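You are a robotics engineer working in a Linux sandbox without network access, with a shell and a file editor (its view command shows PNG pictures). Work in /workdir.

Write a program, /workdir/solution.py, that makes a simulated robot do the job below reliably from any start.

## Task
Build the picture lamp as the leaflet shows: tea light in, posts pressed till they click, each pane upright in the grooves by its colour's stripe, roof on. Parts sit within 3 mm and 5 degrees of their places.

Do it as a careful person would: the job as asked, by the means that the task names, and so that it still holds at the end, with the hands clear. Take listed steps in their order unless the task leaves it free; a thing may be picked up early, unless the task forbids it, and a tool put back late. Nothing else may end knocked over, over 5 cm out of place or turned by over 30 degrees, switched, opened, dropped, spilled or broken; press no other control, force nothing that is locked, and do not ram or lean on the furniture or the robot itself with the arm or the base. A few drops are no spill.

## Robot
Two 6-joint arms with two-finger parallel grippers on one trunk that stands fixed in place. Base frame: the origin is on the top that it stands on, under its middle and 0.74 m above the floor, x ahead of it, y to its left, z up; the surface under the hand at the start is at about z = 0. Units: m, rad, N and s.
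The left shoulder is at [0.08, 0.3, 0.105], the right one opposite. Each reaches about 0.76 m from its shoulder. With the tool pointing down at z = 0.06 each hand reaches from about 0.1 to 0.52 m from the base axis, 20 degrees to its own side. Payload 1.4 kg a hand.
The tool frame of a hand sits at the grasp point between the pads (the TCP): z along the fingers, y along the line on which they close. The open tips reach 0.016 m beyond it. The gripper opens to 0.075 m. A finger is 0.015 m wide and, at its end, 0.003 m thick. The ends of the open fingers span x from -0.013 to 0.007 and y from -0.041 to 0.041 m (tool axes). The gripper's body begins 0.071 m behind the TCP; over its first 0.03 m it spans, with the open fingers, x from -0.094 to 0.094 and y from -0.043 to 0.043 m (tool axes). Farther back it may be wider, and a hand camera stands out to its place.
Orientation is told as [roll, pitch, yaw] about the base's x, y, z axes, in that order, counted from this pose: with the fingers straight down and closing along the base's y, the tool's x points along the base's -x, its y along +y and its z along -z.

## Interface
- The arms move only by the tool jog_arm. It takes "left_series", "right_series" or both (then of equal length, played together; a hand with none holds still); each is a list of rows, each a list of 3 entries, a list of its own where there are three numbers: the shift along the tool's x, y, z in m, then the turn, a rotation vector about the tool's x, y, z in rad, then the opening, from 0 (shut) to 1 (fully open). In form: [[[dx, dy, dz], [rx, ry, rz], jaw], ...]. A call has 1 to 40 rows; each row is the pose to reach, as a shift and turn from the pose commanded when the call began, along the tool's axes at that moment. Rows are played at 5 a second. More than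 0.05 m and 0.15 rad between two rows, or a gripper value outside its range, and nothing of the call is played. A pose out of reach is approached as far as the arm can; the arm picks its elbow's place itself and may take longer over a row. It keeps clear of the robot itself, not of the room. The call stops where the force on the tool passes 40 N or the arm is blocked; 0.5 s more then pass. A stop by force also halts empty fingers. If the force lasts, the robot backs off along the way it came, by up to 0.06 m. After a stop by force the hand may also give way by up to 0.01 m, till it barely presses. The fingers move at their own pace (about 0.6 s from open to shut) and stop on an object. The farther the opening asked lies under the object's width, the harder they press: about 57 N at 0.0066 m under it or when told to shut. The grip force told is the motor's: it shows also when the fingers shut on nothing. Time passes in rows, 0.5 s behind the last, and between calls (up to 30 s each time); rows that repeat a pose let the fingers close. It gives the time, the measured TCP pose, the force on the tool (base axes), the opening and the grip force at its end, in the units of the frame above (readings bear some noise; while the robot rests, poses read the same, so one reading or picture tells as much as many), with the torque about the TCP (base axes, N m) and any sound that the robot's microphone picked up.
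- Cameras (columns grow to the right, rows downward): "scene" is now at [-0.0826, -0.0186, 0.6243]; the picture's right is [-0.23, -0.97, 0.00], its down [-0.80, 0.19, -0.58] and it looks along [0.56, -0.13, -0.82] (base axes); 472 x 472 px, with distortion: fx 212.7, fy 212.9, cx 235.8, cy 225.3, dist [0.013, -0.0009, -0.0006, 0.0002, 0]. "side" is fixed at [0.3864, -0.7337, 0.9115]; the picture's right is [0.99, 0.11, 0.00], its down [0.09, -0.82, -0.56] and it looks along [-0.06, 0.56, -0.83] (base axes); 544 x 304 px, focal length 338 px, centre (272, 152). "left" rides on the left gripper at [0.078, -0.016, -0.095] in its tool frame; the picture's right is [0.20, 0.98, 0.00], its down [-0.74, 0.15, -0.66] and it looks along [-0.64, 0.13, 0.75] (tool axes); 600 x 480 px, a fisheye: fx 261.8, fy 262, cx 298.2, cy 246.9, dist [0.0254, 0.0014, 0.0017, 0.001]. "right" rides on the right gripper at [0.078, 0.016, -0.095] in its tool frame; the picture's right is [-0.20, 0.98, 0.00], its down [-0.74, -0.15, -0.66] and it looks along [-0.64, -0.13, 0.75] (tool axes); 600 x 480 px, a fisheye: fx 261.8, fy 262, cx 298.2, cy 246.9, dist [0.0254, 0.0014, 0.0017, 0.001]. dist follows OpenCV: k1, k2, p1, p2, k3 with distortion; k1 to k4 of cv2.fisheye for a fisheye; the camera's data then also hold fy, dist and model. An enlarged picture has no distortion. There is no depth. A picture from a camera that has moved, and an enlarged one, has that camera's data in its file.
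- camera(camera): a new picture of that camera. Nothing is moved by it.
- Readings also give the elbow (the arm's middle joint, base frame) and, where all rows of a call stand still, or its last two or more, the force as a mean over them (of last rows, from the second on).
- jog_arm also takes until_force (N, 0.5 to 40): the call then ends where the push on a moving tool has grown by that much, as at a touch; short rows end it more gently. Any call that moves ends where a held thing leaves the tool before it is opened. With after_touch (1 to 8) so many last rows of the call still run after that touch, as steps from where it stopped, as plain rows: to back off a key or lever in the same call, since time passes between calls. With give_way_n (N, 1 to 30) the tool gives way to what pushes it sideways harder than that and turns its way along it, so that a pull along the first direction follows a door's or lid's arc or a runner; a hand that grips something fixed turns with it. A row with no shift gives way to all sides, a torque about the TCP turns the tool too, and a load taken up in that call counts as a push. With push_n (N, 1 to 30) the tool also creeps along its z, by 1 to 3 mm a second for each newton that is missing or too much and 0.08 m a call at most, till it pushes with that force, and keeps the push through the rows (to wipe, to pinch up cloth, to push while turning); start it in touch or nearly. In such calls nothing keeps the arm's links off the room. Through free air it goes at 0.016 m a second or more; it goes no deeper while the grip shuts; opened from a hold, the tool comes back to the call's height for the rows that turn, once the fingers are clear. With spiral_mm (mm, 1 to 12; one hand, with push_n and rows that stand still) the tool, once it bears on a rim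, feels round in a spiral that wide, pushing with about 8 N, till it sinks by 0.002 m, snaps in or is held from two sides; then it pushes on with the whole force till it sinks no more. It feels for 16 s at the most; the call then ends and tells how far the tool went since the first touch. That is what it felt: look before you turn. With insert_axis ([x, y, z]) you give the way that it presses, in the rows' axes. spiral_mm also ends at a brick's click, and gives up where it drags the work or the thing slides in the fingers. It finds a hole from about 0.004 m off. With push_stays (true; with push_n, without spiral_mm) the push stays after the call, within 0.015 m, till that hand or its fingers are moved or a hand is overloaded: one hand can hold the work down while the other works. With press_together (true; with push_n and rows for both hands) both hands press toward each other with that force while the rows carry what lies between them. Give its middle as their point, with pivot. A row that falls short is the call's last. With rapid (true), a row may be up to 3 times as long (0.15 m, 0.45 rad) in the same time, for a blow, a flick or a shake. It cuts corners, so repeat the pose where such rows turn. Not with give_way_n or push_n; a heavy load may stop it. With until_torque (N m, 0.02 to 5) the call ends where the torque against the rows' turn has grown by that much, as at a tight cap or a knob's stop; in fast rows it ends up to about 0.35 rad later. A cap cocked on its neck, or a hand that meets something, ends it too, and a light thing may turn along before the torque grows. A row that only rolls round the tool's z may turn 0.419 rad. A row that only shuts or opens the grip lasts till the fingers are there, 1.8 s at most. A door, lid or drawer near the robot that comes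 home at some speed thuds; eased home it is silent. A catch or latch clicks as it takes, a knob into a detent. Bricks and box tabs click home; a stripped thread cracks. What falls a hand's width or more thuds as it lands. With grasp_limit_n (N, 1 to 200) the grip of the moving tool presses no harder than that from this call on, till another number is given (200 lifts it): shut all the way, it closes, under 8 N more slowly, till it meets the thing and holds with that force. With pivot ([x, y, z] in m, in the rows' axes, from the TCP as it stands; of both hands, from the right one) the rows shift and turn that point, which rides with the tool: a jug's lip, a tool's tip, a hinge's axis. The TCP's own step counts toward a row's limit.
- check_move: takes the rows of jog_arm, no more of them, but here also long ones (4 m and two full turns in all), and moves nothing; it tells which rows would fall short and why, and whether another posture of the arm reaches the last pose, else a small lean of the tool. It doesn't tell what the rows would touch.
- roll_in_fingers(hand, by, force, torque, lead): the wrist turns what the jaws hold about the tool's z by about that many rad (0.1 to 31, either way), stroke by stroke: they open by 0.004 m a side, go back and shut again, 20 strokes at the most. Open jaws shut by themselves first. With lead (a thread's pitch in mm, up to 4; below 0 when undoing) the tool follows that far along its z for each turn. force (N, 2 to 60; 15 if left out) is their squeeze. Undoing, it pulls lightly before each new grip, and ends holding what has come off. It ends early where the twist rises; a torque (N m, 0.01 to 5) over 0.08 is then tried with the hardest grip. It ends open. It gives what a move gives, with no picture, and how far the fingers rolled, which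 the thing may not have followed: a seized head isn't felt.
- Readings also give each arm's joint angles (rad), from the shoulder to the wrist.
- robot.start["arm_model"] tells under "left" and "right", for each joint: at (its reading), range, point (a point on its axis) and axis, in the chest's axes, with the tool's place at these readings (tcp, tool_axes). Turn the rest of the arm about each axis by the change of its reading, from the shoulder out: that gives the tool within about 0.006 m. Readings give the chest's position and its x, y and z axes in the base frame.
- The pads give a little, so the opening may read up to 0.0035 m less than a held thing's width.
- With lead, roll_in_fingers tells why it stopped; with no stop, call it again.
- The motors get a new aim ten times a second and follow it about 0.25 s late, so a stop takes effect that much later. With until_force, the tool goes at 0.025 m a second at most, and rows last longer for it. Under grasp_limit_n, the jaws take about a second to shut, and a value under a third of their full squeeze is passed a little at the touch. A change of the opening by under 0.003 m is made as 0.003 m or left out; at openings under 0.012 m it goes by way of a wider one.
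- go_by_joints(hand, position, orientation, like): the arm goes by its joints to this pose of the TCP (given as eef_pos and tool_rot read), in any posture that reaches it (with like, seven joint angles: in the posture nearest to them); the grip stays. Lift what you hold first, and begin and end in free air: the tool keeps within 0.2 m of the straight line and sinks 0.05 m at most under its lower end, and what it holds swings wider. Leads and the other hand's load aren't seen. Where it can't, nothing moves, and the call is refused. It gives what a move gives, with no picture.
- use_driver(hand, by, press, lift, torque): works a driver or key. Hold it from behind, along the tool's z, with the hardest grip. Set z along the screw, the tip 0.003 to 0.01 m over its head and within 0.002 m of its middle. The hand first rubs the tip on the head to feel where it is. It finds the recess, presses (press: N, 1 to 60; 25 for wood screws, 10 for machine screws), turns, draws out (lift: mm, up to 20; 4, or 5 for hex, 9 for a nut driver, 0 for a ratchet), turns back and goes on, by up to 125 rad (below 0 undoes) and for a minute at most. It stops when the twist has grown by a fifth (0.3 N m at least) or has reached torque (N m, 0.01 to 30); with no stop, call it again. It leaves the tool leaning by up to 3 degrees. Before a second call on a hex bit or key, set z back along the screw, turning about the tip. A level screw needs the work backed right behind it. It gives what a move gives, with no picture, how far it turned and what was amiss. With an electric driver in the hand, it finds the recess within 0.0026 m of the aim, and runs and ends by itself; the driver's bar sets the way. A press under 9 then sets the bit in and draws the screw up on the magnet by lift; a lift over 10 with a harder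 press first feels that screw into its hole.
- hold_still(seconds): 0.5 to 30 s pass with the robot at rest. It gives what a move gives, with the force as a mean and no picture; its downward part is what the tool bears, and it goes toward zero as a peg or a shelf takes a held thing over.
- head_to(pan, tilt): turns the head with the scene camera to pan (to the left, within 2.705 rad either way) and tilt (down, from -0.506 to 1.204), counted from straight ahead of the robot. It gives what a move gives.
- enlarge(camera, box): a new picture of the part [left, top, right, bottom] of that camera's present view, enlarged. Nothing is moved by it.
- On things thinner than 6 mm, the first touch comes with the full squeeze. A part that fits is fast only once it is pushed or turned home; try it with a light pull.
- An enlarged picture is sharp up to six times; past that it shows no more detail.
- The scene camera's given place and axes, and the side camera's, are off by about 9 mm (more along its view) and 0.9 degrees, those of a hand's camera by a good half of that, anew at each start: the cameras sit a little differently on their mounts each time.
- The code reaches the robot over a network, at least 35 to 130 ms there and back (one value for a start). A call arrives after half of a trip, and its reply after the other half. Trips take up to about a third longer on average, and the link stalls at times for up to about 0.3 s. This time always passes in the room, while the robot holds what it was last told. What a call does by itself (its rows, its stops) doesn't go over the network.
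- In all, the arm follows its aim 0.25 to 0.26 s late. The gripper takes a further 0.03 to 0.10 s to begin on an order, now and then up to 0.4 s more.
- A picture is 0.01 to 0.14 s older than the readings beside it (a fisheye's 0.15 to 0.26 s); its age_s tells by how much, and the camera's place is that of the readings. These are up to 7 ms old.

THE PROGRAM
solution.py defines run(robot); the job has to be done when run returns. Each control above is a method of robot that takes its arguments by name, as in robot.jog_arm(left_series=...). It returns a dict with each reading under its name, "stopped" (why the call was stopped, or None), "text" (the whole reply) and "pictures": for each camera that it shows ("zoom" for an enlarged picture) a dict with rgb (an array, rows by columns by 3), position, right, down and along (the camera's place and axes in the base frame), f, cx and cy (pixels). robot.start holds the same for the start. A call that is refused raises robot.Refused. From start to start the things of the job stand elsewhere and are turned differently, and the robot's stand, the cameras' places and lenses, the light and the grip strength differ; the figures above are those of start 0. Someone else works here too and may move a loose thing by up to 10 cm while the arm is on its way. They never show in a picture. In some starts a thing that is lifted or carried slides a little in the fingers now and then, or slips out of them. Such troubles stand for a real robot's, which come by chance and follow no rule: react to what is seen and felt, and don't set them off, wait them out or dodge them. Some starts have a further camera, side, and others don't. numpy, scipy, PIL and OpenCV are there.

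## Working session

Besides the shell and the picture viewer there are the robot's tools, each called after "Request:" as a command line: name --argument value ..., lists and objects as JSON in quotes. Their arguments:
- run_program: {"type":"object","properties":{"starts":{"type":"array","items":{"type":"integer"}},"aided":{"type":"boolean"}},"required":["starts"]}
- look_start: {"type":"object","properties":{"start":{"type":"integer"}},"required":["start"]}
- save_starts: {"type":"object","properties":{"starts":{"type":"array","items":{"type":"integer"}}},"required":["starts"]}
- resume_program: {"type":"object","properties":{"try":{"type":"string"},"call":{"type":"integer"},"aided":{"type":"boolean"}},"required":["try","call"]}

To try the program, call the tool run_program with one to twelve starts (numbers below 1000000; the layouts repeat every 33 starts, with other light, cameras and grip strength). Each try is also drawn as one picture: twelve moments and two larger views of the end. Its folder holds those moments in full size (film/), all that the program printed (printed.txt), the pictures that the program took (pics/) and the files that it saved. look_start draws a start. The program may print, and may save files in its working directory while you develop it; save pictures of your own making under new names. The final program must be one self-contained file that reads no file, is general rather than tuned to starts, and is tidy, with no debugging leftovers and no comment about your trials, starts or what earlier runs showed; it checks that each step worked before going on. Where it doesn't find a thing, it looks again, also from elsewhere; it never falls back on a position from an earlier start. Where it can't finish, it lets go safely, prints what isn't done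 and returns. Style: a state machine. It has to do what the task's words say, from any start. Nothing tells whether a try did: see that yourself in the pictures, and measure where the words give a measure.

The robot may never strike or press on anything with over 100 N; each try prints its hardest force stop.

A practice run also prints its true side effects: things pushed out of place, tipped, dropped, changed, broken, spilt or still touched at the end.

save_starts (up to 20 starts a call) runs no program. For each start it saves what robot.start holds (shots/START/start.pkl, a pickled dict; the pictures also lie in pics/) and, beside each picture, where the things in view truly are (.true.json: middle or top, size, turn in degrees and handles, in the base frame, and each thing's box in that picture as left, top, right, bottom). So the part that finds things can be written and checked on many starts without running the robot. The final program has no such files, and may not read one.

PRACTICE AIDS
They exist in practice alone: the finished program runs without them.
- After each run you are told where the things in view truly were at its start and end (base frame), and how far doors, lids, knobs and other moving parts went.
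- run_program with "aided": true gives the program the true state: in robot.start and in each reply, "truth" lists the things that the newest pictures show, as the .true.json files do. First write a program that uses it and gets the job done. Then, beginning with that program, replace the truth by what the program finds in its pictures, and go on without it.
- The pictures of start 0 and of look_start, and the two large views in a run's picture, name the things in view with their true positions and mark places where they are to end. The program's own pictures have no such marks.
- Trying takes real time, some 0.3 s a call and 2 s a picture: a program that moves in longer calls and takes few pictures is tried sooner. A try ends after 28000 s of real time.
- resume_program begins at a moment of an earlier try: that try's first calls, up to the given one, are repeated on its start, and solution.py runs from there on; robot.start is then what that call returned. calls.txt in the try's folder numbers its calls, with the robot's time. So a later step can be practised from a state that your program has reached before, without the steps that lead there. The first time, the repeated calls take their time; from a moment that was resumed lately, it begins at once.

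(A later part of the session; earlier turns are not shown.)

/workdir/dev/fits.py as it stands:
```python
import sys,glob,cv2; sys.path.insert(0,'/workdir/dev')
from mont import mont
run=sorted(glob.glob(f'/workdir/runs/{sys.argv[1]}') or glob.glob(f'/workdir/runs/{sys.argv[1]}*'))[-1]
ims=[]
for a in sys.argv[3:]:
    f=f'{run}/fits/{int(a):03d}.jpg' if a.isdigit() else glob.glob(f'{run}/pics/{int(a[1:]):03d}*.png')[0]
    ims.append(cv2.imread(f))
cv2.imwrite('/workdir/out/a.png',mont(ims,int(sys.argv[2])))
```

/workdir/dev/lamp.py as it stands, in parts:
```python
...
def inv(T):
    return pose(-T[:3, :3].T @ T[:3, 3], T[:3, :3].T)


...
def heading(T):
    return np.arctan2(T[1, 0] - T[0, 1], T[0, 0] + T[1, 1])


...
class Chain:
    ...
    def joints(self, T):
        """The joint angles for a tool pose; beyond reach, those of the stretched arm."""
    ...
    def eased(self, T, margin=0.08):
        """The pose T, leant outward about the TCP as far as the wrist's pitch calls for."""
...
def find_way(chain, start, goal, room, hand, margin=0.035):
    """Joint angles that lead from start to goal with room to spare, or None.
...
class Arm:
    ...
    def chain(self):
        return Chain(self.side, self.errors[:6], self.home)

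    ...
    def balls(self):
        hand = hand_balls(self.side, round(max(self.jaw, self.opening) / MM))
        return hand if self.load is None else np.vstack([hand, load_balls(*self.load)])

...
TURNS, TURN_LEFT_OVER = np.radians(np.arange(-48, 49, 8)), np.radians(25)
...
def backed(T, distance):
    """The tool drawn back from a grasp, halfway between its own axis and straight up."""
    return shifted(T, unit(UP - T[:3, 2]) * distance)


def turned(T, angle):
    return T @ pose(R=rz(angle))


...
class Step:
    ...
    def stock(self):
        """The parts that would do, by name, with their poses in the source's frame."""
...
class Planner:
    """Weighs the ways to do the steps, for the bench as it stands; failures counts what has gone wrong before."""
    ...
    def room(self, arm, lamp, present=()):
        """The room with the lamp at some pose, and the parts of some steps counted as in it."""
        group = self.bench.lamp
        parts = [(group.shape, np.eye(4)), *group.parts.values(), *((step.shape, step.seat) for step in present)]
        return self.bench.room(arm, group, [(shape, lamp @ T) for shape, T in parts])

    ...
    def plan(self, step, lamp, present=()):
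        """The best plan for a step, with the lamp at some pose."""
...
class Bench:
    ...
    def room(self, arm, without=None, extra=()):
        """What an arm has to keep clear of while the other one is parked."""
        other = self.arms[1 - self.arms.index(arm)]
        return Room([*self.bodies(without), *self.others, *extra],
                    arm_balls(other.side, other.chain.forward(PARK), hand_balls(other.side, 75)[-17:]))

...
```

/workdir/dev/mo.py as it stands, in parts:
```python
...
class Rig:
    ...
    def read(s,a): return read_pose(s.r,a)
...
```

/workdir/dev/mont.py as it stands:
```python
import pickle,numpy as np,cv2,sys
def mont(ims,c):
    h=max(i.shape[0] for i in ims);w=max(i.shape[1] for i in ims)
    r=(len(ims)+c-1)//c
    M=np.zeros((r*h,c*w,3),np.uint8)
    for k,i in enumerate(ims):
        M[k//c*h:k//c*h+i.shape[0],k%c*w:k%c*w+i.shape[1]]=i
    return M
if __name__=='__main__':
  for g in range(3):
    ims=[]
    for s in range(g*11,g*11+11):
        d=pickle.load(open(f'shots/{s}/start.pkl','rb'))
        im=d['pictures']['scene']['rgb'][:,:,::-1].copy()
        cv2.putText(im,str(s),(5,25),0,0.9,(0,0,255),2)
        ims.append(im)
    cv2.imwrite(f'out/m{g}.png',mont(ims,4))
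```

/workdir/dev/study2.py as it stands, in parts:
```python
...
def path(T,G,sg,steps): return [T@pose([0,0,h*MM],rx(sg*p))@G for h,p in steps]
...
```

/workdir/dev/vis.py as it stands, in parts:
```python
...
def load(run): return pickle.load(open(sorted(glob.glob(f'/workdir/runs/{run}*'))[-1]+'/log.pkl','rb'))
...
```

Request:
run_program --starts '[26,2,16]' --aided true

```text
start 26: the program ran to its end; ended at 61 s after 44 calls; force stops 0; side effects: none; picture: runs/024_start26/film.png
truly, at the start (base frame, m): picture lamp base middle [0.197, 0.075, 0.013], turned 97.0 degrees; electric tea light middle [0.136, -0.048, 0.018], turned -45.0 degrees; red picture pane middle [0.382, -0.155, 0.054], turned -63.0 degrees; blue picture pane middle [0.309, -0.192, 0.054], turned -63.0 degrees; green picture pane middle [0.422, -0.135, 0.054], turned -63.0 degrees; yellow picture pane middle [0.347, -0.173, 0.054], turned -63.0 degrees; picture lamp roof middle [0.489, 0.113, 0.028], turned -19.0 degrees; corner post middle [0.346, 0.3, 0.06], turned -96.0 degrees; corner post middle [0.341, 0.255, 0.06], turned -96.0 degrees; corner post middle [0.336, 0.211, 0.06], turned -96.0 degrees; corner post middle [0.331, 0.166, 0.06], turned -96.0 degrees; post holder middle [0.339, 0.233, 0.015], turned -96.0 degrees; pane holder middle [0.364, -0.164, 0.012], turned -63.0 degrees; picture lamp leaflet middle [0.703, 0.087, 0.133], turned -89.0 degrees; snake plant middle [0.705, -0.578, 0.25], turned -71.0 degrees
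truly, at the end (base frame, m): picture lamp base middle [0.197, 0.075, 0.013], turned 97.0 degrees; electric tea light middle [0.196, 0.075, 0.037], turned -43.0 degrees; red picture pane middle [0.382, -0.155, 0.054], turned -63.0 degrees; blue picture pane middle [0.309, -0.192, 0.054], turned -63.0 degrees; green picture pane middle [0.422, -0.135, 0.054], turned -63.0 degrees; yellow picture pane middle [0.347, -0.173, 0.054], turned -63.0 degrees; picture lamp roof middle [0.489, 0.113, 0.028], turned -19.0 degrees; corner post middle [0.346, 0.3, 0.06], turned -96.0 degrees; corner post middle [0.341, 0.255, 0.06], turned -96.0 degrees; corner post middle [0.336, 0.211, 0.06], turned -96.0 degrees; corner post middle [0.331, 0.166, 0.06], turned -96.0 degrees; post holder middle [0.339, 0.233, 0.015], turned -96.0 degrees; pane holder middle [0.364, -0.164, 0.012], turned -63.0 degrees; picture lamp leaflet middle [0.703, 0.087, 0.133], turned -89.0 degrees
DEV Setback('the right arm fell short: out of reach')

start 2: the program ran to its end; ended at 26 s after 11 calls; force stops 0; side effects: none; picture: runs/024_start2/film.png
truly, at the start (base frame, m): picture lamp base middle [0.394, 0.323, 0.013], turned 164.0 degrees; electric tea light middle [0.142, 0.273, 0.018], turned 175.0 degrees; red picture pane middle [0.326, 0.082, 0.054], turned -96.0 degrees; blue picture pane middle [0.245, 0.091, 0.054], turned -96.0 degrees; green picture pane middle [0.371, 0.077, 0.054], turned -96.0 degrees; yellow picture pane middle [0.287, 0.086, 0.054], turned -96.0 degrees; picture lamp roof middle [0.461, 0.645, 0.028], turned -67.0 degrees; corner post middle [0.319, 0.682, 0.06], turned -131.0 degrees; corner post middle [0.289, 0.648,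 0.06], turned -131.0 degrees; corner post middle [0.26, 0.614, 0.06], turned -131.0 degrees; corner post middle [0.23, 0.58, 0.06], turned -131.0 degrees; snake plant middle [0.598, -0.282, 0.25], turned -74.0 degrees; picture lamp leaflet middle [0.645, 0.313, 0.133], turned -94.0 degrees; pane holder middle [0.307, 0.084, 0.012], turned -96.0 degrees; post holder middle [0.275, 0.631, 0.015], turned -131.0 degrees
truly, at the end (base frame, m): picture lamp base middle [0.394, 0.323, 0.013], turned 164.0 degrees; electric tea light middle [0.143, 0.359, 0.018], turned 173.0 degrees; red picture pane middle [0.326, 0.082, 0.054], turned -96.0 degrees; blue picture pane middle [0.245, 0.091, 0.054], turned -96.0 degrees; green picture pane middle [0.371, 0.077, 0.054], turned -96.0 degrees; yellow picture pane middle [0.287, 0.086, 0.054], turned -96.0 degrees; picture lamp roof middle [0.461, 0.645, 0.028], turned -67.0 degrees; corner post middle [0.319, 0.682, 0.06], turned -131.0 degrees; corner post middle [0.289, 0.648, 0.06], turned -131.0 degrees; corner post middle [0.26, 0.614, 0.06], turned -131.0 degrees; corner post middle [0.23, 0.58, 0.06], turned -131.0 degrees; pane holder middle [0.307, 0.084, 0.012], turned -96.0 degrees; post holder middle [0.275, 0.631, 0.015], turned -131.0 degrees
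DEV Lost('the tea light is not seen')

start 16: the program ran to its end; ended at 814 s after 637 calls; force stops 0; side effects: gr pane yellow is still touched; picture: runs/024_start16/film.png
truly, at the start (base frame, m): picture lamp base middle [0.252, -0.229, 0.013], turned -160.0 degrees; electric tea light middle [0.324, -0.403, 0.018], turned -40.0 degrees; red picture pane middle [0.344, -0.552, 0.054], turned -102.0 degrees; blue picture pane middle [0.264, -0.536, 0.054], turned -102.0 degrees; green picture pane middle [0.388, -0.562, 0.054], turned -102.0 degrees; yellow picture pane middle [0.305, -0.544, 0.054], turned -102.0 degrees; picture lamp roof middle [0.505, -0.001, 0.028], turned -79.0 degrees; corner post middle [0.276, 0.11, 0.06], turned -108.0 degrees; corner post middle [0.261, 0.068, 0.06], turned -108.0 degrees; corner post middle [0.247, 0.025, 0.06], turned -108.0 degrees; corner post middle [0.233, -0.018, 0.06], turned -108.0 degrees; picture lamp leaflet middle [0.644, -0.309, 0.133], turned -85.0 degrees; pane holder middle [0.325, -0.548, 0.012], turned -102.0 degrees; post holder middle [0.254, 0.046, 0.015], turned -108.0 degrees; mug middle [0.714, 0.378, 0.048], turned 53.0 degrees
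truly, at the end (base frame, m): picture lamp base middle [0.233, -0.239, 0.013], turned -145.0 degrees; electric tea light middle [0.233, -0.24, 0.037], turned -5.0 degrees; red picture pane middle [0.206, -0.199, 0.068], turned 35.0 degrees; blue picture pane middle [0.263, -0.535, 0.054], turned -102.0 degrees; green picture pane middle [0.261, -0.279, 0.068], turned 35.0 degrees; yellow picture pane middle [0.269, -0.209, 0.178], turned -54.0 degrees; picture lamp roof middle [0.505, -0.001, 0.028], turned -79.0 degrees; corner post middle [0.244, -0.172, 0.064], turned -144.0 degrees; corner post middle [0.3, -0.25, 0.064], turned -144.0 degrees; corner post middle [0.222, -0.306, 0.064], turned 125.0 degrees; corner post middle [0.166, -0.228, 0.064], turned -54.0 degrees; post holder middle [0.255, 0.047, 0.015], turned -108.0 degrees; pane holder middle [0.324, -0.548, 0.012], turned -102.0 degrees; picture lamp leaflet middle [0.644, -0.309, 0.133], turned -85.0 degrees
DEV Setback('the yellow pane is not seen in the fingers')
```

```bash
cd /workdir && grep -v "  fit" runs/024_start26/trace.txt | grep -v "^  File\|^    [a-z~]" | tail -14 | cut -c1-200; echo; cat runs/024_start2/trace.txt | grep -v "^  File\|^    [a-z~]"| cut -c1-170; echo; grep -v "  fit\|  kf\|jog" runs/024_start16/trace.txt | grep "==\|inspect" | grep -v "grasp\|carry\|lower\|release\|choose\|line_up\|== inspect\|press_home" | cut -c1-120
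```

```text
   52 c038 watch [ 2.5  0.1 -0.9] rot [ 0.4 -0.2 -0.1] F [-2.1 -0.5 -0.5] lag [-2.4  0.1  0.5] inhand [ -2.1  -0.4   0.5 | -0.3  0.3 -0.2] open 37.1
   52 c038 == set_down
   54 c039 == release
   55 c040    jog right 1 {'grasp_limit_n': 200} F [0.7, 1.8, 2.0] open 0.0602 {}
   57 c041 == inspect
   57 c043    kf right base chi 0.6 off [ 0.1  0.5  0.7  3.6  1.5 -0.4] slop [  0.5  -0.2  -1.2 | -0.0 -0.0  0.0] at [199.4  78.1] 97.3
   57 c043 inspect tea light 0.8023255813953488 [ -0.1   0.6  -0.2 |  0.1 -0.1  0.0]
   57 c043 == choose
   57 c043 == reach post 4 right tilt 30 z 94 cost 0.32
   61 c044 Traceback (most recent call last):
    _run(_S['robot'])
<run_path>.Setback: the right arm fell short: out of reach

   61 c044 cpu 9.49896337

    0 c000 == prepare
    0 c001    fit 1 sup 0.94/153 [  0.4   0.5   0.0 | -0.1 -0.0  0.1] sd [0.3 0.5 0.3] [0.95, 0.93]
    5 c003    fit 2 sup 0.93/162 [  0.0  -0.4   1.6 | -0.0 -0.1 -0.0] sd [0.2 0.5 0.2] [0.87, 0.99]
   10 c004 == survey
   10 c004 == choose
   10 c004 == take_bearings
   16 c006    fit 3 sup 1.00/395 [  2.7  -1.8   3.9 |  3.6  8.9  4.1] sd [0.1 0.1 0.2] 
   16 c006    fit 4 sup 1.00/395 [ -0.0   0.0   0.0 |  0.0  0.1  0.0] sd [0.1 0.1 0.2] 
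   16 c006    kf left base chi 8.3 off [ 0.1 -0.3 -0.7 -7.6  0.7 -3. ] slop [  0.0   0.0   0.7 | -0.1 -0.1  0.0] at [392.3 322.7] 163.1
   16 c006 == choose
   16 c006 == reach tea light left tilt 20 z 26 cost 1.41
   23 c008    fit 5 sup 0.90/136 [ -0.6   0.1  -0.9 | -0.2  0.6  0.1] sd [0.2 0.1 0.8] 
   23 c008    fit 6 sup 0.91/136 [ -0.0  -0.0   0.1 |  0.0  0.1  0.0] sd [0.2 0.1 0.8] 
   23 c008    kf left tea light chi 0.8 off [ 0.1 -0.2 -0.7 -8.   0.8 -2.4] slop [  0.1   0.1   0.6 |  0.0 -0.1  0.0] at [138.  271.2] 174.9
   26 c011    fit 7 sup 0.00/276 [  0.0   0.0   0.0 |  0.0  0.0  0.0] sd [1000. 1000. 1000.] 
   26 c011    fit 8 sup 0.00/138 [  0.0   0.0   0.0 |  0.0  0.0  0.0] sd [1000. 1000. 1000.] 
   26 c011    fit 9 sup 0.00/276 [  0.0   0.0   0.0 |  0.0  0.0  0.0] sd [1000. 1000. 1000.] 
   26 c011    fit 10 sup 0.00/137 [  0.0   0.0   0.0 |  0.0  0.0  0.0] sd [1000. 1000. 1000.] 
   26 c011    fit 11 sup 0.00/274 [  0.0   0.0   0.0 |  0.0  0.0  0.0] sd [1000. 1000. 1000.] 
   26 c011    fit 12 sup 0.01/141 [ -2.2   1.9   0.1 |  0.0 -0.0  0.0] sd [644.6 765.7 999.1] 
   26 c011    fit 13 sup 0.01/186 [  0.0  -0.1  -0.0 | -0.0 -0.0 -0.0] sd [771.6 649.9 991.1] 
   26 c011 Traceback (most recent call last):
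    _run(_S['robot'])
           ~~~~~~~~~~~~~~~~~~^^^^^^^^^^^^^^^^^^^^^^^^^^^^^^^^^^
<run_path>.Lost: the tea light is not seen

   26 c011 cpu 3.928632434

    0 c000 == prepare
   10 c004 == survey
   10 c004 == take_bearings
   14 c006 == reach tea light right tilt 10 z 25 cost 0.01
   37 c025 == enter
   47 c039 == set_down
   52 c044 inspect tea light 0.7338129496402878 [  0.7   0.2   0.0 | -0.1 -0.1  0.2]
   52 c044 == reach post 3 right tilt 20 z 94 cost 0.13
   77 c063 == enter
   97 c085 inspect post 3 0.8647058823529412 [  0.3  -0.1   0.9 |  0.0  0.2  0.3]
   97 c085 == reach post 2 right tilt 20 z 94 cost 0.13
  120 c103 == enter
  141 c126 inspect post 2 0.8490196078431372 [  0.2  -0.0   0.7 |  0.0  0.2  0.5]
  141 c126 == reach post 1 right tilt 20 z 94 cost 0.51
  169 c145 == enter
  188 c166 inspect post 1 0.9312977099236641 [  0.1  -0.2   0.4 | -0.1 -0.0 -1.8]
  188 c166 == reach post 4 right tilt 20 z 94 cost 0.40
  214 c184 == enter
  237 c208 inspect post 4 0.7634854771784232 [ -0.6  -1.0  -1.0 |  0.2  0.0 -1.6]
  237 c208 == reach green pane right tilt 30 z 80 cost 0.12
  269 c226 == enter
  284 c246 == set_down
  289 c251 inspect green pane 0.823076923076923 [  0.6   0.1   0.2 |  0.1 -0.3  0.1]
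  289 c251 == reach red pane right tilt 30 z 80 cost 0.12
  316 c270 == enter
  332 c290 == set_down
  336 c295 inspect red pane 0.7608695652173914 [  0.4   0.1   0.0 |  0.2  0.0  0.3]
  336 c295 == turn_lamp
  356 c307 == turn_lamp
  371 c318 == turn_lamp
  387 c329 == turn_lamp
  403 c341 == turn_lamp
  420 c353 == turn_lamp
  436 c365 == turn_lamp
  451 c377 == turn_lamp
  466 c388 == turn_lamp
  482 c399 == turn_lamp
  498 c411 == turn_lamp
  514 c423 == turn_lamp
  530 c435 == turn_lamp
  550 c446 == turn_lamp
  566 c457 == turn_lamp
  581 c468 == turn_lamp
  597 c480 == turn_lamp
  612 c491 == turn_lamp
  628 c503 == turn_lamp
  644 c514 == turn_lamp
  658 c525 == turn_lamp
  674 c536 == turn_lamp
  689 c547 == turn_lamp
  703 c558 == turn_lamp
  719 c569 == turn_lamp
  734 c580 == turn_lamp
  755 c592 == turn_lamp
  776 c604 == reach yellow pane right tilt 20 z 50 cost 2.05
  804 c623 == enter
  811 c634 == withdraw
```

View /workdir/runs/024_start2/film.png

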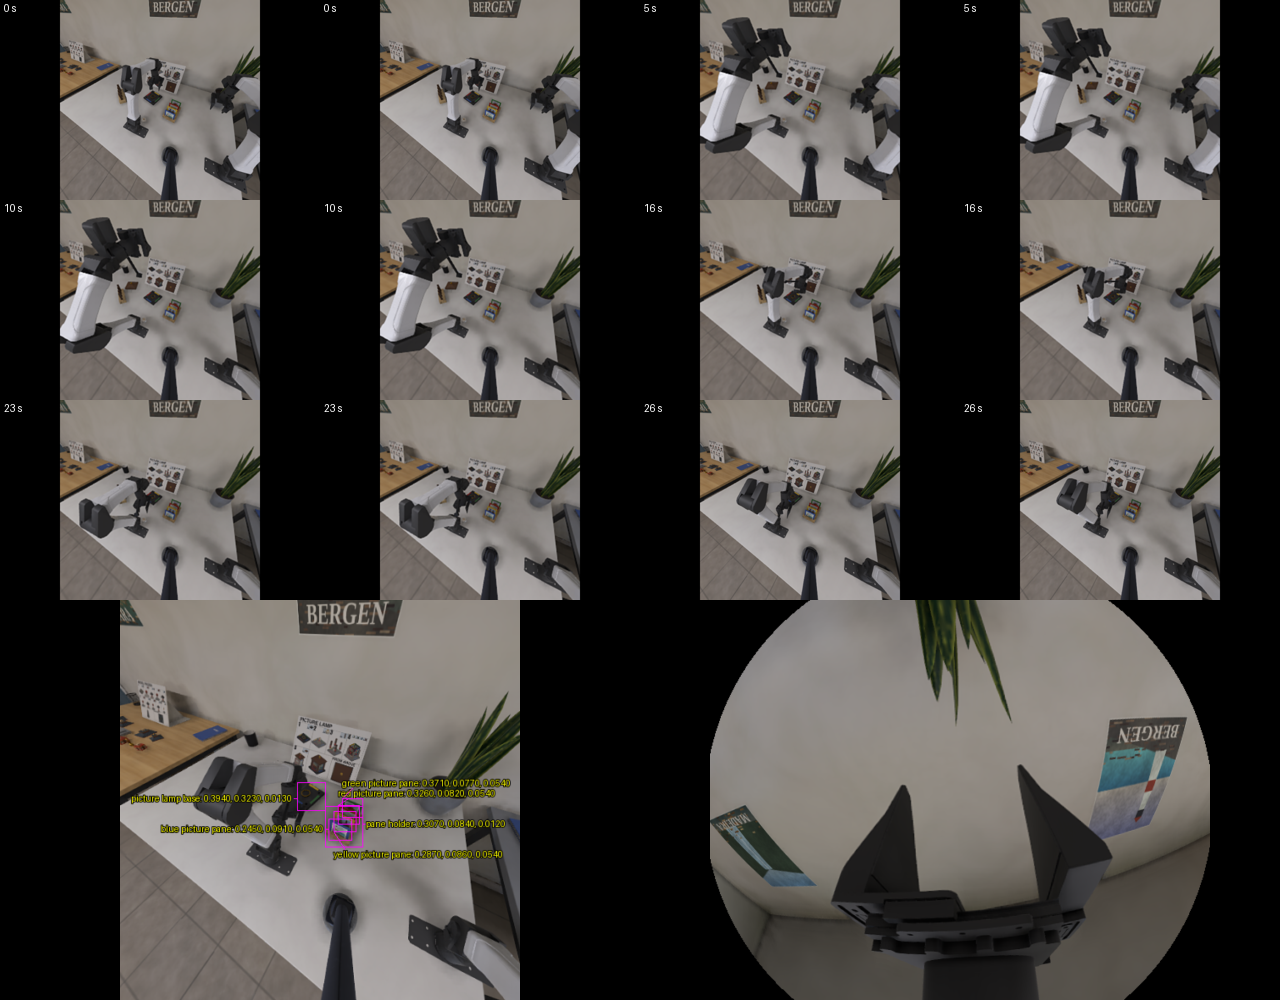

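```bash
cd /workdir && python3 dev/fits.py 024_start2 2 6 12; cat runs/024_start2/printed.txt; grep -n "turn_lamp" -A22 runs/024_start16/trace.txt | head -50 | cut -c1-200
```

```text
DEV Lost('the tea light is not seen')
401:  336 c295 == turn_lamp
402-  340 c297    fit 166 sup 0.84/1163 [ -0.3   1.0  -1.8 | -0.1  0.1 -0.0] sd [0.1 0.  0.1] [1.0, 0.96, 0.92, 0.65, 0.9, 0.94, 0.92, 0.64]
403-  340 c297    fit 167 sup 0.89/701 [ -0.1   0.0   0.5 |  0.0  0.1 -0.0] sd [0.1 0.  0.2] [1.0, 0.92, 0.72, 0.92, 0.94]
404-  340 c297    kf right base chi 1.1 off [-0.1  0.4 -0.4  3.1 -0.7 -2.8] slop [  0.6  -0.0   0.9 | -0.1 -0.3 -0.0] at [ 254.2 -230.6] -159.7
405-  344 c300    fit 168 sup 0.77/906 [ -0.8   0.7  -0.1 | -0.1  0.1  0.2] sd [0.  0.  0.1] [0.89, 0.92, 0.6, 0.93, 0.93]
406-  344 c300    kf right base chi 1.9 off [-0.1  0.4 -0.4  3.1 -0.7 -2.8] slop [  0.9  -0.8   0.9 |  0.0 -0.4 -0.2] at [ 254.1 -230.3] -159.6
407-  348 c303    jog right 1 {'grasp_limit_n': 200} F [-3.7, -0.3, 0.1] open 0.0152 {}
408-  353 c305    jog right 1 {'grasp_limit_n': 200} F [-2.1, 0.7, -1.1] open 0.0357 {}
409-  356 c307    fit 169 sup 0.78/1149 [ -0.7  -0.3   2.8 | -0.1 -0.0  1.4] sd [0.  0.  0.1] [1.0, 0.84, 0.8, 0.87, 0.8, 1.0, 0.56, 0.6]
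410-  356 c307    fit 170 sup 0.85/683 [ -0.0   0.1   0.2 |  0.0  0.0 -0.0] sd [0.  0.  0.1] [1.0, 0.81, 0.9, 0.8, 1.0]
411-  356 c307    kf right base chi 14.1 off [-0.1  0.4 -0.4  3.1 -0.7 -2.8] slop [  1.7  -0.1   0.7 |  0.0 -0.3 -0.4] at [ 252.  -234.5] -175.1
412-  356 c307 == choose
413:  356 c307 == turn_lamp
414-  359 c309    fit 171 sup 0.83/1188 [ -0.1   0.3  -0.3 |  0.0  0.0  0.2] sd [0.1 0.  0.1] [1.0, 0.94, 0.89, 0.77, 0.9, 0.77, 0.96, 0.48]
415-  359 c309    fit 172 sup 0.90/720 [ -0.1   0.1   0.3 |  0.0  0.1 -0.0] sd [0.1 0.  0.2] [1.0, 0.88, 0.85, 0.91, 0.84]
416-  359 c309    kf right base chi 0.7 off [-0.1  0.4 -0.4  3.1 -0.7 -2.8] slop [  1.4  -0.3   0.7 | -0.0 -0.3 -0.4] at [ 252.  -234.4] -175.0
417-  363 c312    fit 173 sup 0.76/902 [ -0.9   0.3   0.0 | -0.0  0.1 -0.0] sd [0.  0.  0.1] [0.88, 0.92, 0.58, 0.92, 0.96]
418-  363 c312    kf right base chi 0.7 off [-0.1  0.4 -0.4  3.1 -0.7 -2.8] slop [  1.7  -0.5   0.7 | -0.0 -0.4 -0.4] at [ 251.8 -234.3] -175.0
419-  366 c314    jog right 1 {'grasp_limit_n': 200} F [-3.4, -0.3, -0.4] open 0.0152 {}
420-  369 c316    jog right 1 {'grasp_limit_n': 200} F [-2.0, 1.0, -0.1] open 0.0363 {}
421-  371 c318    fit 174 sup 0.78/1168 [ -1.0  -1.0   2.5 | -0.0 -0.1 -0.2] sd [0.  0.  0.1] [1.0, 0.8, 0.84, 0.59, 0.92, 0.86, 0.87, 0.55]
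422-  371 c318    fit 175 sup 0.84/711 [ -0.0   0.1   0.1 |  0.0  0.0 -0.0] sd [0.1 0.  0.1] [1.0, 0.84, 0.68, 0.91, 0.82]
423-  371 c318    kf right base chi 5.6 off [-0.1  0.4 -0.4  3.1 -0.7 -2.8] slop [  1.9  -0.3   0.9 |  0.0 -0.3 -0.4] at [ 253.7 -236.7] -177.8
424-  371 c318 == choose
425:  371 c318 == turn_lamp
426-  375 c320    fit 176 sup 0.82/1182 [ -0.4   0.2  -0.4 |  0.0  0.0  0.2] sd [0.1 0.  0.1] [1.0, 0.94, 0.83, 0.77, 0.93, 0.83, 0.87, 0.49]
427-  375 c320    fit 177 sup 0.88/715 [ -0.1   0.1   0.4 |  0.1  0.1 -0.0] sd [0.1 0.  0.2] [1.0, 0.82, 0.83, 0.93, 0.88]
428-  375 c320    kf right base chi 0.6 off [-0.1  0.4 -0.4  3.1 -0.7 -2.8] slop [  1.8  -0.4   0.9 | -0.1 -0.3 -0.4] at [ 253.6 -236.7] -177.8
429-  378 c323    fit 178 sup 0.81/853 [ -0.5  -0.4  -0.0 |  0.0  0.1 -0.1] sd [0.  0.  0.1] [0.89, 0.88, 0.68, 0.91, 0.96]
430-  378 c323    kf right base chi 0.5 off [-0.1  0.4 -0.4  3.1 -0.7 -2.8] slop [  1.8   0.0   0.9 | -0.1 -0.4 -0.3] at [ 253.5 -236.8] -177.8
431-  382 c325    jog right 1 {'grasp_limit_n': 200} F [2.0, 0.7, 2.9] open 0.0152 {}
432-  385 c327    jog right 1 {'grasp_limit_n': 200} F [-1.6, -1.7, -2.7] open 0.0363 {}
433-  387 c329    fit 179 sup 0.79/1184 [ -0.5  -0.1  -0.5 | -0.1 -0.1  0.5] sd [0.  0.  0.1] [1.0, 0.85, 0.9, 0.56, 0.92, 0.8, 0.88, 0.53]
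434-  387 c329    fit 180 sup 0.86/714 [ -0.1   0.1   0.2 |  0.0  0.0 -0.1] sd [0.1 0.  0.1] [1.0, 0.9, 0.66, 0.91, 0.83]
435-  387 c329    kf right base chi 3.6 off [-0.1  0.4 -0.4  3.1 -0.7 -2.8] slop [  1.9  -0.0   0.9 |  0.0 -0.3 -0.3] at [ 254.1 -237.2] -178.9
436-  387 c329 == choose
437:  387 c329 == turn_lamp
438-  390 c331    fit 181 sup 0.81/1199 [ -0.4   0.0   0.0 |  0.0  0.0  0.1] sd [0.1 0.  0.1] [0.97, 0.83, 0.85, 0.8, 0.91, 0.72, 0.96, 0.49]
439-  390 c331    fit 182 sup 0.89/730 [ -0.1   0.1   0.4 |  0.0  0.1 -0.1] sd [0.1 0.  0.2] [0.98, 0.86, 0.85, 0.92, 0.8]
440-  390 c331    kf right base chi 0.4 off [-0.1  0.4 -0.4  3.1 -0.7 -2.8] slop [  1.8  -0.1   0.4 | -0.0 -0.3 -0.3] at [ 254.  -237.2] -178.9
441-  394 c334    fit 183 sup 0.77/913 [ -0.9   0.1  -0.4 | -0.0  0.1  0.1] sd [0.  0.  0.1] [0.89, 0.92, 0.61, 0.93, 0.97]
442-  394 c334    kf right base chi 0.7 off [-0.1  0.4 -0.4  3.1 -0.7 -2.8] slop [  1.9  -0.2   0.8 |  0.0 -0.4 -0.3] at [ 253.8 -237.2] -178.8
443-  398 c337    jog right 1 {'grasp_limit_n': 200} F [-2.4, -0.8, 0.4] open 0.0152 {}
444-  401 c339    jog right 1 {'grasp_limit_n': 200} F [2.2, 1.5, 0.6] open 0.0363 {}
445-  403 c341    fit 184 sup 0.78/1121 [  0.4   0.4  -0.2 | -0.1 -0.1  0.2] sd [0.  0.  0.1] [1.0, 0.84, 0.87, 0.62, 0.94, 0.94, 0.75, 0.54]
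446-  403 c341    fit 185 sup 0.86/668 [ -0.0   0.1   0.1 |  0.0  0.0 -0.1] sd [0.1 0.  0.1] [1.0, 0.87, 0.67, 0.93, 0.94]
447-  403 c341    kf right base chi 2.4 off [-0.1  0.4 -0.4  3.1 -0.7 -2.8] slop [  2.0  -0.2   0.7 |  0.1 -0.3 -0.3] at [ 254.2 -237.6] -179.0
448-  403 c341 == choose
449:  403 c341 == turn_lamp
450-  406 c343    fit 186 sup 0.82/1157 [ -0.6   0.1  -0.3 |  0.0  0.1  0.2] sd [0.1 0.  0.1] [0.98, 0.94, 0.88, 0.78, 0.89, 0.76, 0.85, 0.48]
```

View /workdir/out/a.png

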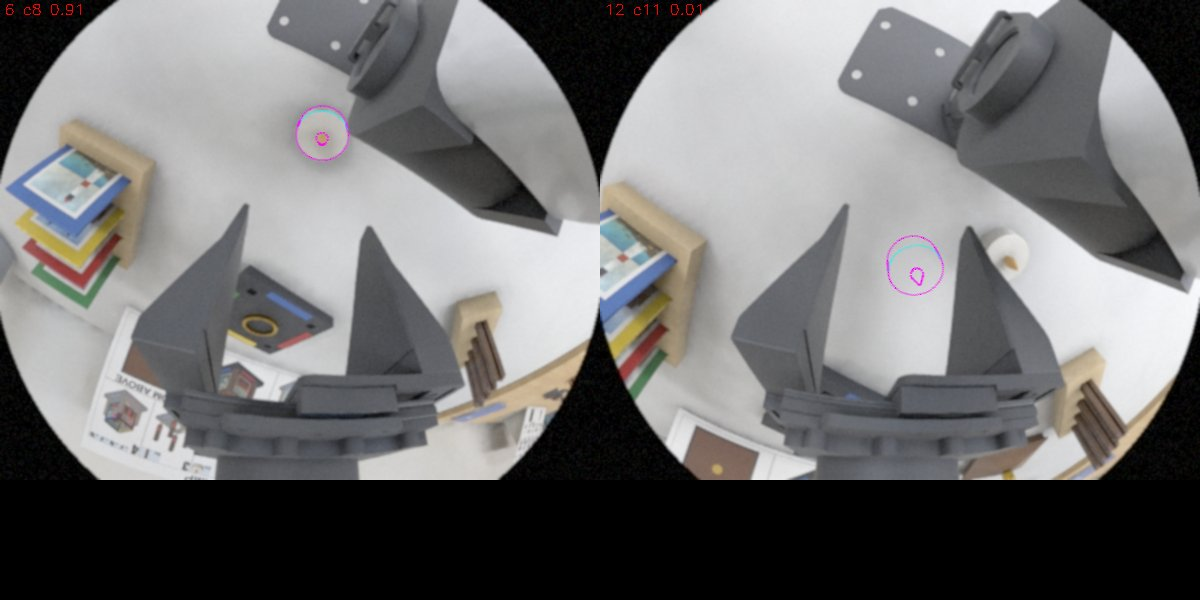

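```bash
cd /workdir
cat > dev/cp.py <<'E'
# exec this: gives cp(path) -> job (offline)
import os,sys,glob,pickle; os.environ['OMP_NUM_THREADS']='1'; os.environ['OPENBLAS_NUM_THREADS']='1'; sys.path.insert(0,'/workdir/dev')
exec(open('/workdir/dev/lamp.py').read())
np.set_printoptions(precision=2,suppress=True,linewidth=200)
class _Un(pickle.Unpickler):
    def persistent_load(s,n): return None if n=='robot' else eval(n)
    def find_class(s,m,n): return globals()[n] if n in globals() and isinstance(globals()[n],type) and 'numpy' not in m else super().find_class(m,n)
def cp(p): return _Un(open(sorted(glob.glob('/workdir/runs/'+p+'*'))[0],'rb')).load()[0]
E
cat > /tmp/a.py <<'E'
exec(open('/workdir/dev/cp.py').read())
for f in sorted(glob.glob('/workdir/runs/024_start16/cp/*turn_lamp*'))[:6]+sorted(glob.glob('/workdir/runs/024_start16/cp/*turn_lamp*'))[-3:]:
    j=cp(f[14:]); print(f[-20:],np.degrees([j.goal_turn,heading(inv(j.home)@j.bench.lamp.T)]),j.plan.arm.side,j.plan.step.name,j.plan.cost,np.degrees(j.plan.arm.chain.joints(j.bench.lamp.T@j.plan.seat@j.plan.grip)))
j=cp('024_start16/cp/0208_choose'); P=Planner(j.bench,j.failures)
for t in TURNS: print(round(np.degrees(t)),[round(P.plan(s,turned(j.bench.lamp.T,t),j.stages[2]).cost,2) for s in j.stages[2]])
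j=cp('024_start26/cp/0043_reach'); arm=j.plan.arm; p=j.plan; goal=p.step.source.T@p.step.stock()[p.name]@p.turn@p.grip
T=arm.chain.eased(backed(goal,.09)); print(arm.posture,arm.chain.joints(T),arm.chain.joints(goal)); print(np.array(find_way(arm.chain,arm.posture,arm.chain.joints(T),j.bench.room(arm),arm.balls())))
E
python3 /tmp/a.py; grep -n "jog" runs/024_start26/trace.txt | tail -3 | cut -c1-300
```

```text
p/0295_turn_lamp.pkl [-24.34   0.34] right post 2 0.12780861447915312 [  8.78 -14.43 121.68  49.97  -3.29  -8.16]
p/0307_turn_lamp.pkl [ -8.94 -15.06] right post 2 0.12733262971156664 [  5.3  -17.88 124.19  50.54   0.78   3.04]
p/0318_turn_lamp.pkl [ -6.16 -17.84] right post 2 0.12707101414886676 [  4.28 -18.07 124.32  50.61   1.39   4.71]
p/0329_turn_lamp.pkl [ -5.11 -18.89] right post 2 0.1270096948108246 [  3.98 -18.19 124.4   50.66   1.64   5.42]
p/0341_turn_lamp.pkl [ -5.05 -18.95] right post 2 0.12697522751891635 [  3.89 -18.19 124.4   50.67   1.63   5.39]
p/0353_turn_lamp.pkl [ -4.54 -19.46] right post 2 0.12691676567926632 [  3.67 -18.35 124.52  50.73   1.73   5.67]
p/0569_turn_lamp.pkl [ 4.64 19.36] right post 3 0.125461541453607 [ 36.07 -19.83 125.48  51.27  -0.51  -0.23]
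p/0580_turn_lamp.pkl [-43.49  19.49] right post 2 0.13741890347777128 [ 12.15 -13.27 120.63  51.62  -8.43 -23.05]
p/0592_turn_lamp.pkl [ 38.58 -14.58] right post 3 0.1390099293671159 [ 29.05 -14.63 121.71  51.35   8.49  25.13]
-48 [np.float64(0.35), np.float64(0.4), np.float64(0.21), np.float64(0.43)]
-40 [np.float64(0.4), np.float64(0.16), np.float64(0.42), np.float64(0.21)]
-32 [np.float64(1.01), np.float64(0.14), np.float64(0.8), np.float64(0.18)]
-24 [np.float64(1.84), np.float64(0.13), np.float64(1.14), np.float64(0.16)]
-16 [inf, np.float64(0.29), np.float64(1.72), np.float64(0.15)]
-8 [inf, np.float64(0.29), inf, np.float64(0.13)]
0 [inf, np.float64(0.12), inf, np.float64(0.12)]
8 [inf, np.float64(0.13), inf, np.float64(0.11)]
16 [inf, np.float64(0.15), np.float64(1.81), np.float64(0.28)]
24 [np.float64(1.98), np.float64(0.16), np.float64(1.21), np.float64(0.28)]
32 [np.float64(1.08), np.float64(0.18), np.float64(0.86), np.float64(0.3)]
40 [np.float64(0.46), np.float64(0.2), np.float64(0.46), np.float64(0.46)]
48 [np.float64(0.14), np.float64(0.42), np.float64(0.24), np.float64(0.37)]
[ 1.26  0.43  1.37  1.08 -0.05 -0.07] [ 1.01  0.85  0.35  1.37 -0.25 -0.4 ] [ 1.03  0.75  0.91  0.91 -0.24 -0.38]
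[[ 1.26  0.43  1.37  1.08 -0.05 -0.07]
 [ 1.01  0.85  0.35  1.37 -0.25 -0.4 ]]
18:   27 c013    jog right 1 {'grasp_limit_n': 5} F [-0.1, -0.9, 0.2] open 0.0371 {}
56:   55 c040    jog right 1 {'grasp_limit_n': 200} F [0.7, 1.8, 2.0] open 0.0602 {}
```

```bash
cd /workdir && awk '/c604 == reach/,0' runs/024_start16/trace.txt | grep -v "  kf" | grep -v "^  File\|^    [a-z~]" | tail -32 | cut -c1-190; N=$(ls runs/024_start16/fits/*.jpg | wc -l); python3 dev/fits.py 024_start16 1 $((N-8)) $((N-2)) $N
```

```text
  791 c612    jog right 1 {'grasp_limit_n': 200} F [1.6, -0.2, 1.1] open 0.0022 {}
  791 c613    fit 305 sup 0.99/130 [ -0.1  -0.2  -0.0 |  0.1  0.3 -0.1] sd [0.2 0.1 0.1] 
  793 c614 == carry
  798 c616    fit 306 sup 0.85/1499 [  0.2   0.2  -0.5 |  0.0  0.2 -0.1] sd [0.  0.1 0.1] [0.99, 0.91, 0.88, 0.88, 0.94, 0.93, 0.73, 0.5]
  798 c617    fit 307 sup 0.91/1506 [ -0.0  -0.0   0.2 |  0.2  0.0 -0.0] sd [0.  0.  0.1] [0.97, 0.79, 0.94, 0.95, 0.94]
  798 c617    fit 308 sup 0.74/197 [ -0.1  -0.1  -0.0 |  0.1 -0.1 -0.2] sd [0.5 0.9 0.9] 
  798 c617 watch [  2.4   9.3 141. ] rot [ 9.9 -6.  -0.1] F [1.5 0.5 1.3] lag [ 1.4  1.6 -1. ] inhand [  0.3   0.2  -0.6 |  0.1  0.3  0.2] open 2.2
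  798 c617 == line_up
  802 c620    fit 309 sup 0.89/1718 [ -0.9  -0.6  -0.2 | -0.0  0.1 -0.1] sd [0.  0.  0.1] [0.95, 0.8, 0.88, 0.93, 0.93]
  802 c620    fit 310 sup 0.71/199 [ -0.1  -0.1   0.0 |  0.1 -0.2 -0.2] sd [0.5 1.1 2. ] 
  802 c620 watch [  1.3  -0.3 110. ] rot [ 0.2 -5.2 -0. ] F [ 0.1 -0.6  1. ] lag [ 0.1  1.1 -0.9] inhand [  0.3   0.2  -0.6 |  0.1  0.3  0.2] open 2.2
  804 c623    fit 311 sup 0.90/1663 [ -0.1  -0.3   0.0 |  0.0  0.0 -0.1] sd [0.  0.  0.1] [0.97, 0.81, 0.88, 0.96, 0.91]
  804 c623    fit 312 sup 0.73/199 [ -0.1  -0.1   0.0 |  0.1 -0.2 -0.3] sd [0.4 1.1 1.5] 
  804 c623 watch [  1.4  -0.9 102.9] rot [-0.1 -5.2 -0.1] F [-0.7 -0.3  1.9] lag [-0.2  1.   0.1] inhand [  0.3   0.1  -0.6 |  0.1  0.2  0.3] open 2.2
  804 c623 == enter
  805 c626    fit 313 sup 0.91/1667 [ -0.2   0.3   0.3 |  0.0 -0.0  0.0] sd [0.  0.  0.1] [0.98, 0.8, 0.95, 0.93, 0.93]
  805 c626    fit 314 sup 0.75/191 [ -0.1  -0.1  -0.0 |  0.0 -0.2 -0.2] sd [0.4 1.  0.9] 
  805 c626 watch [ 2.2 -1.6 95. ] rot [-0.4 -5.5 -0.1] F [-1.3  3.   2. ] lag [-0.1  1.4  0.8] inhand [  0.1   0.1  -0.5 |  0.1 -0.0  0.2] open 2.2
  808 c630    fit 315 sup 0.91/1658 [ -0.4   0.6  -0.2 |  0.0  0.1  0.1] sd [0.  0.  0.1] [0.97, 0.8, 0.95, 0.94, 0.9]
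  808 c630    fit 316 sup 0.73/195 [ -0.1  -0.1  -0.0 |  0.1 -0.2 -0.3] sd [0.4 1.  1. ] 
  808 c630 watch [ 1.9 -1.  95.1] rot [-0.3 -5.2 -0.1] F [-0.6  2.3  1. ] lag [-2.3  0.8 -0.2] inhand [  0.3   0.1  -0.6 |  0.1  0.2  0.2] open 2.2
  811 c634    fit 317 sup 0.85/1613 [ -0.8  -1.5  -2.0 | -0.4  0.5 -0.2] sd [0.  0.  0.1] [0.92, 0.73, 0.88, 0.94, 0.91]
  811 c634    fit 318 sup 0.38/188 [ -0.1  -0.1  -0.0 | -0.0  0.0 -0.0] sd [0.7 1.7 2. ] 
  811 c634 watch [-4.7 -1.3 93.7] rot [0.8 0.6 0.3] F [-6.9 -0.1 18.3] lag [ 3.2  1.9 -5.2] inhand [  0.3   0.1  -0.6 |  0.1  0.2  0.2] open 2.2
  811 c634 == withdraw
  813 c637    fit 319 sup 0.87/1812 [  0.5   0.4   1.8 |  0.3 -0.3  0.1] sd [0.  0.  0.1] [0.92, 0.78, 0.86, 0.93, 0.92]
  813 c637    fit 320 sup 0.29/198 [ -0.1  -0.0  -0.0 | -0.0 -0.0 -0.1] sd [ 3.1  4.8 19.9] 
  813 c637 Traceback (most recent call last):
    _run(_S['robot'])
<run_path>.Setback: the yellow pane is not seen in the fingers

  813 c637 cpu 161.213415372
```

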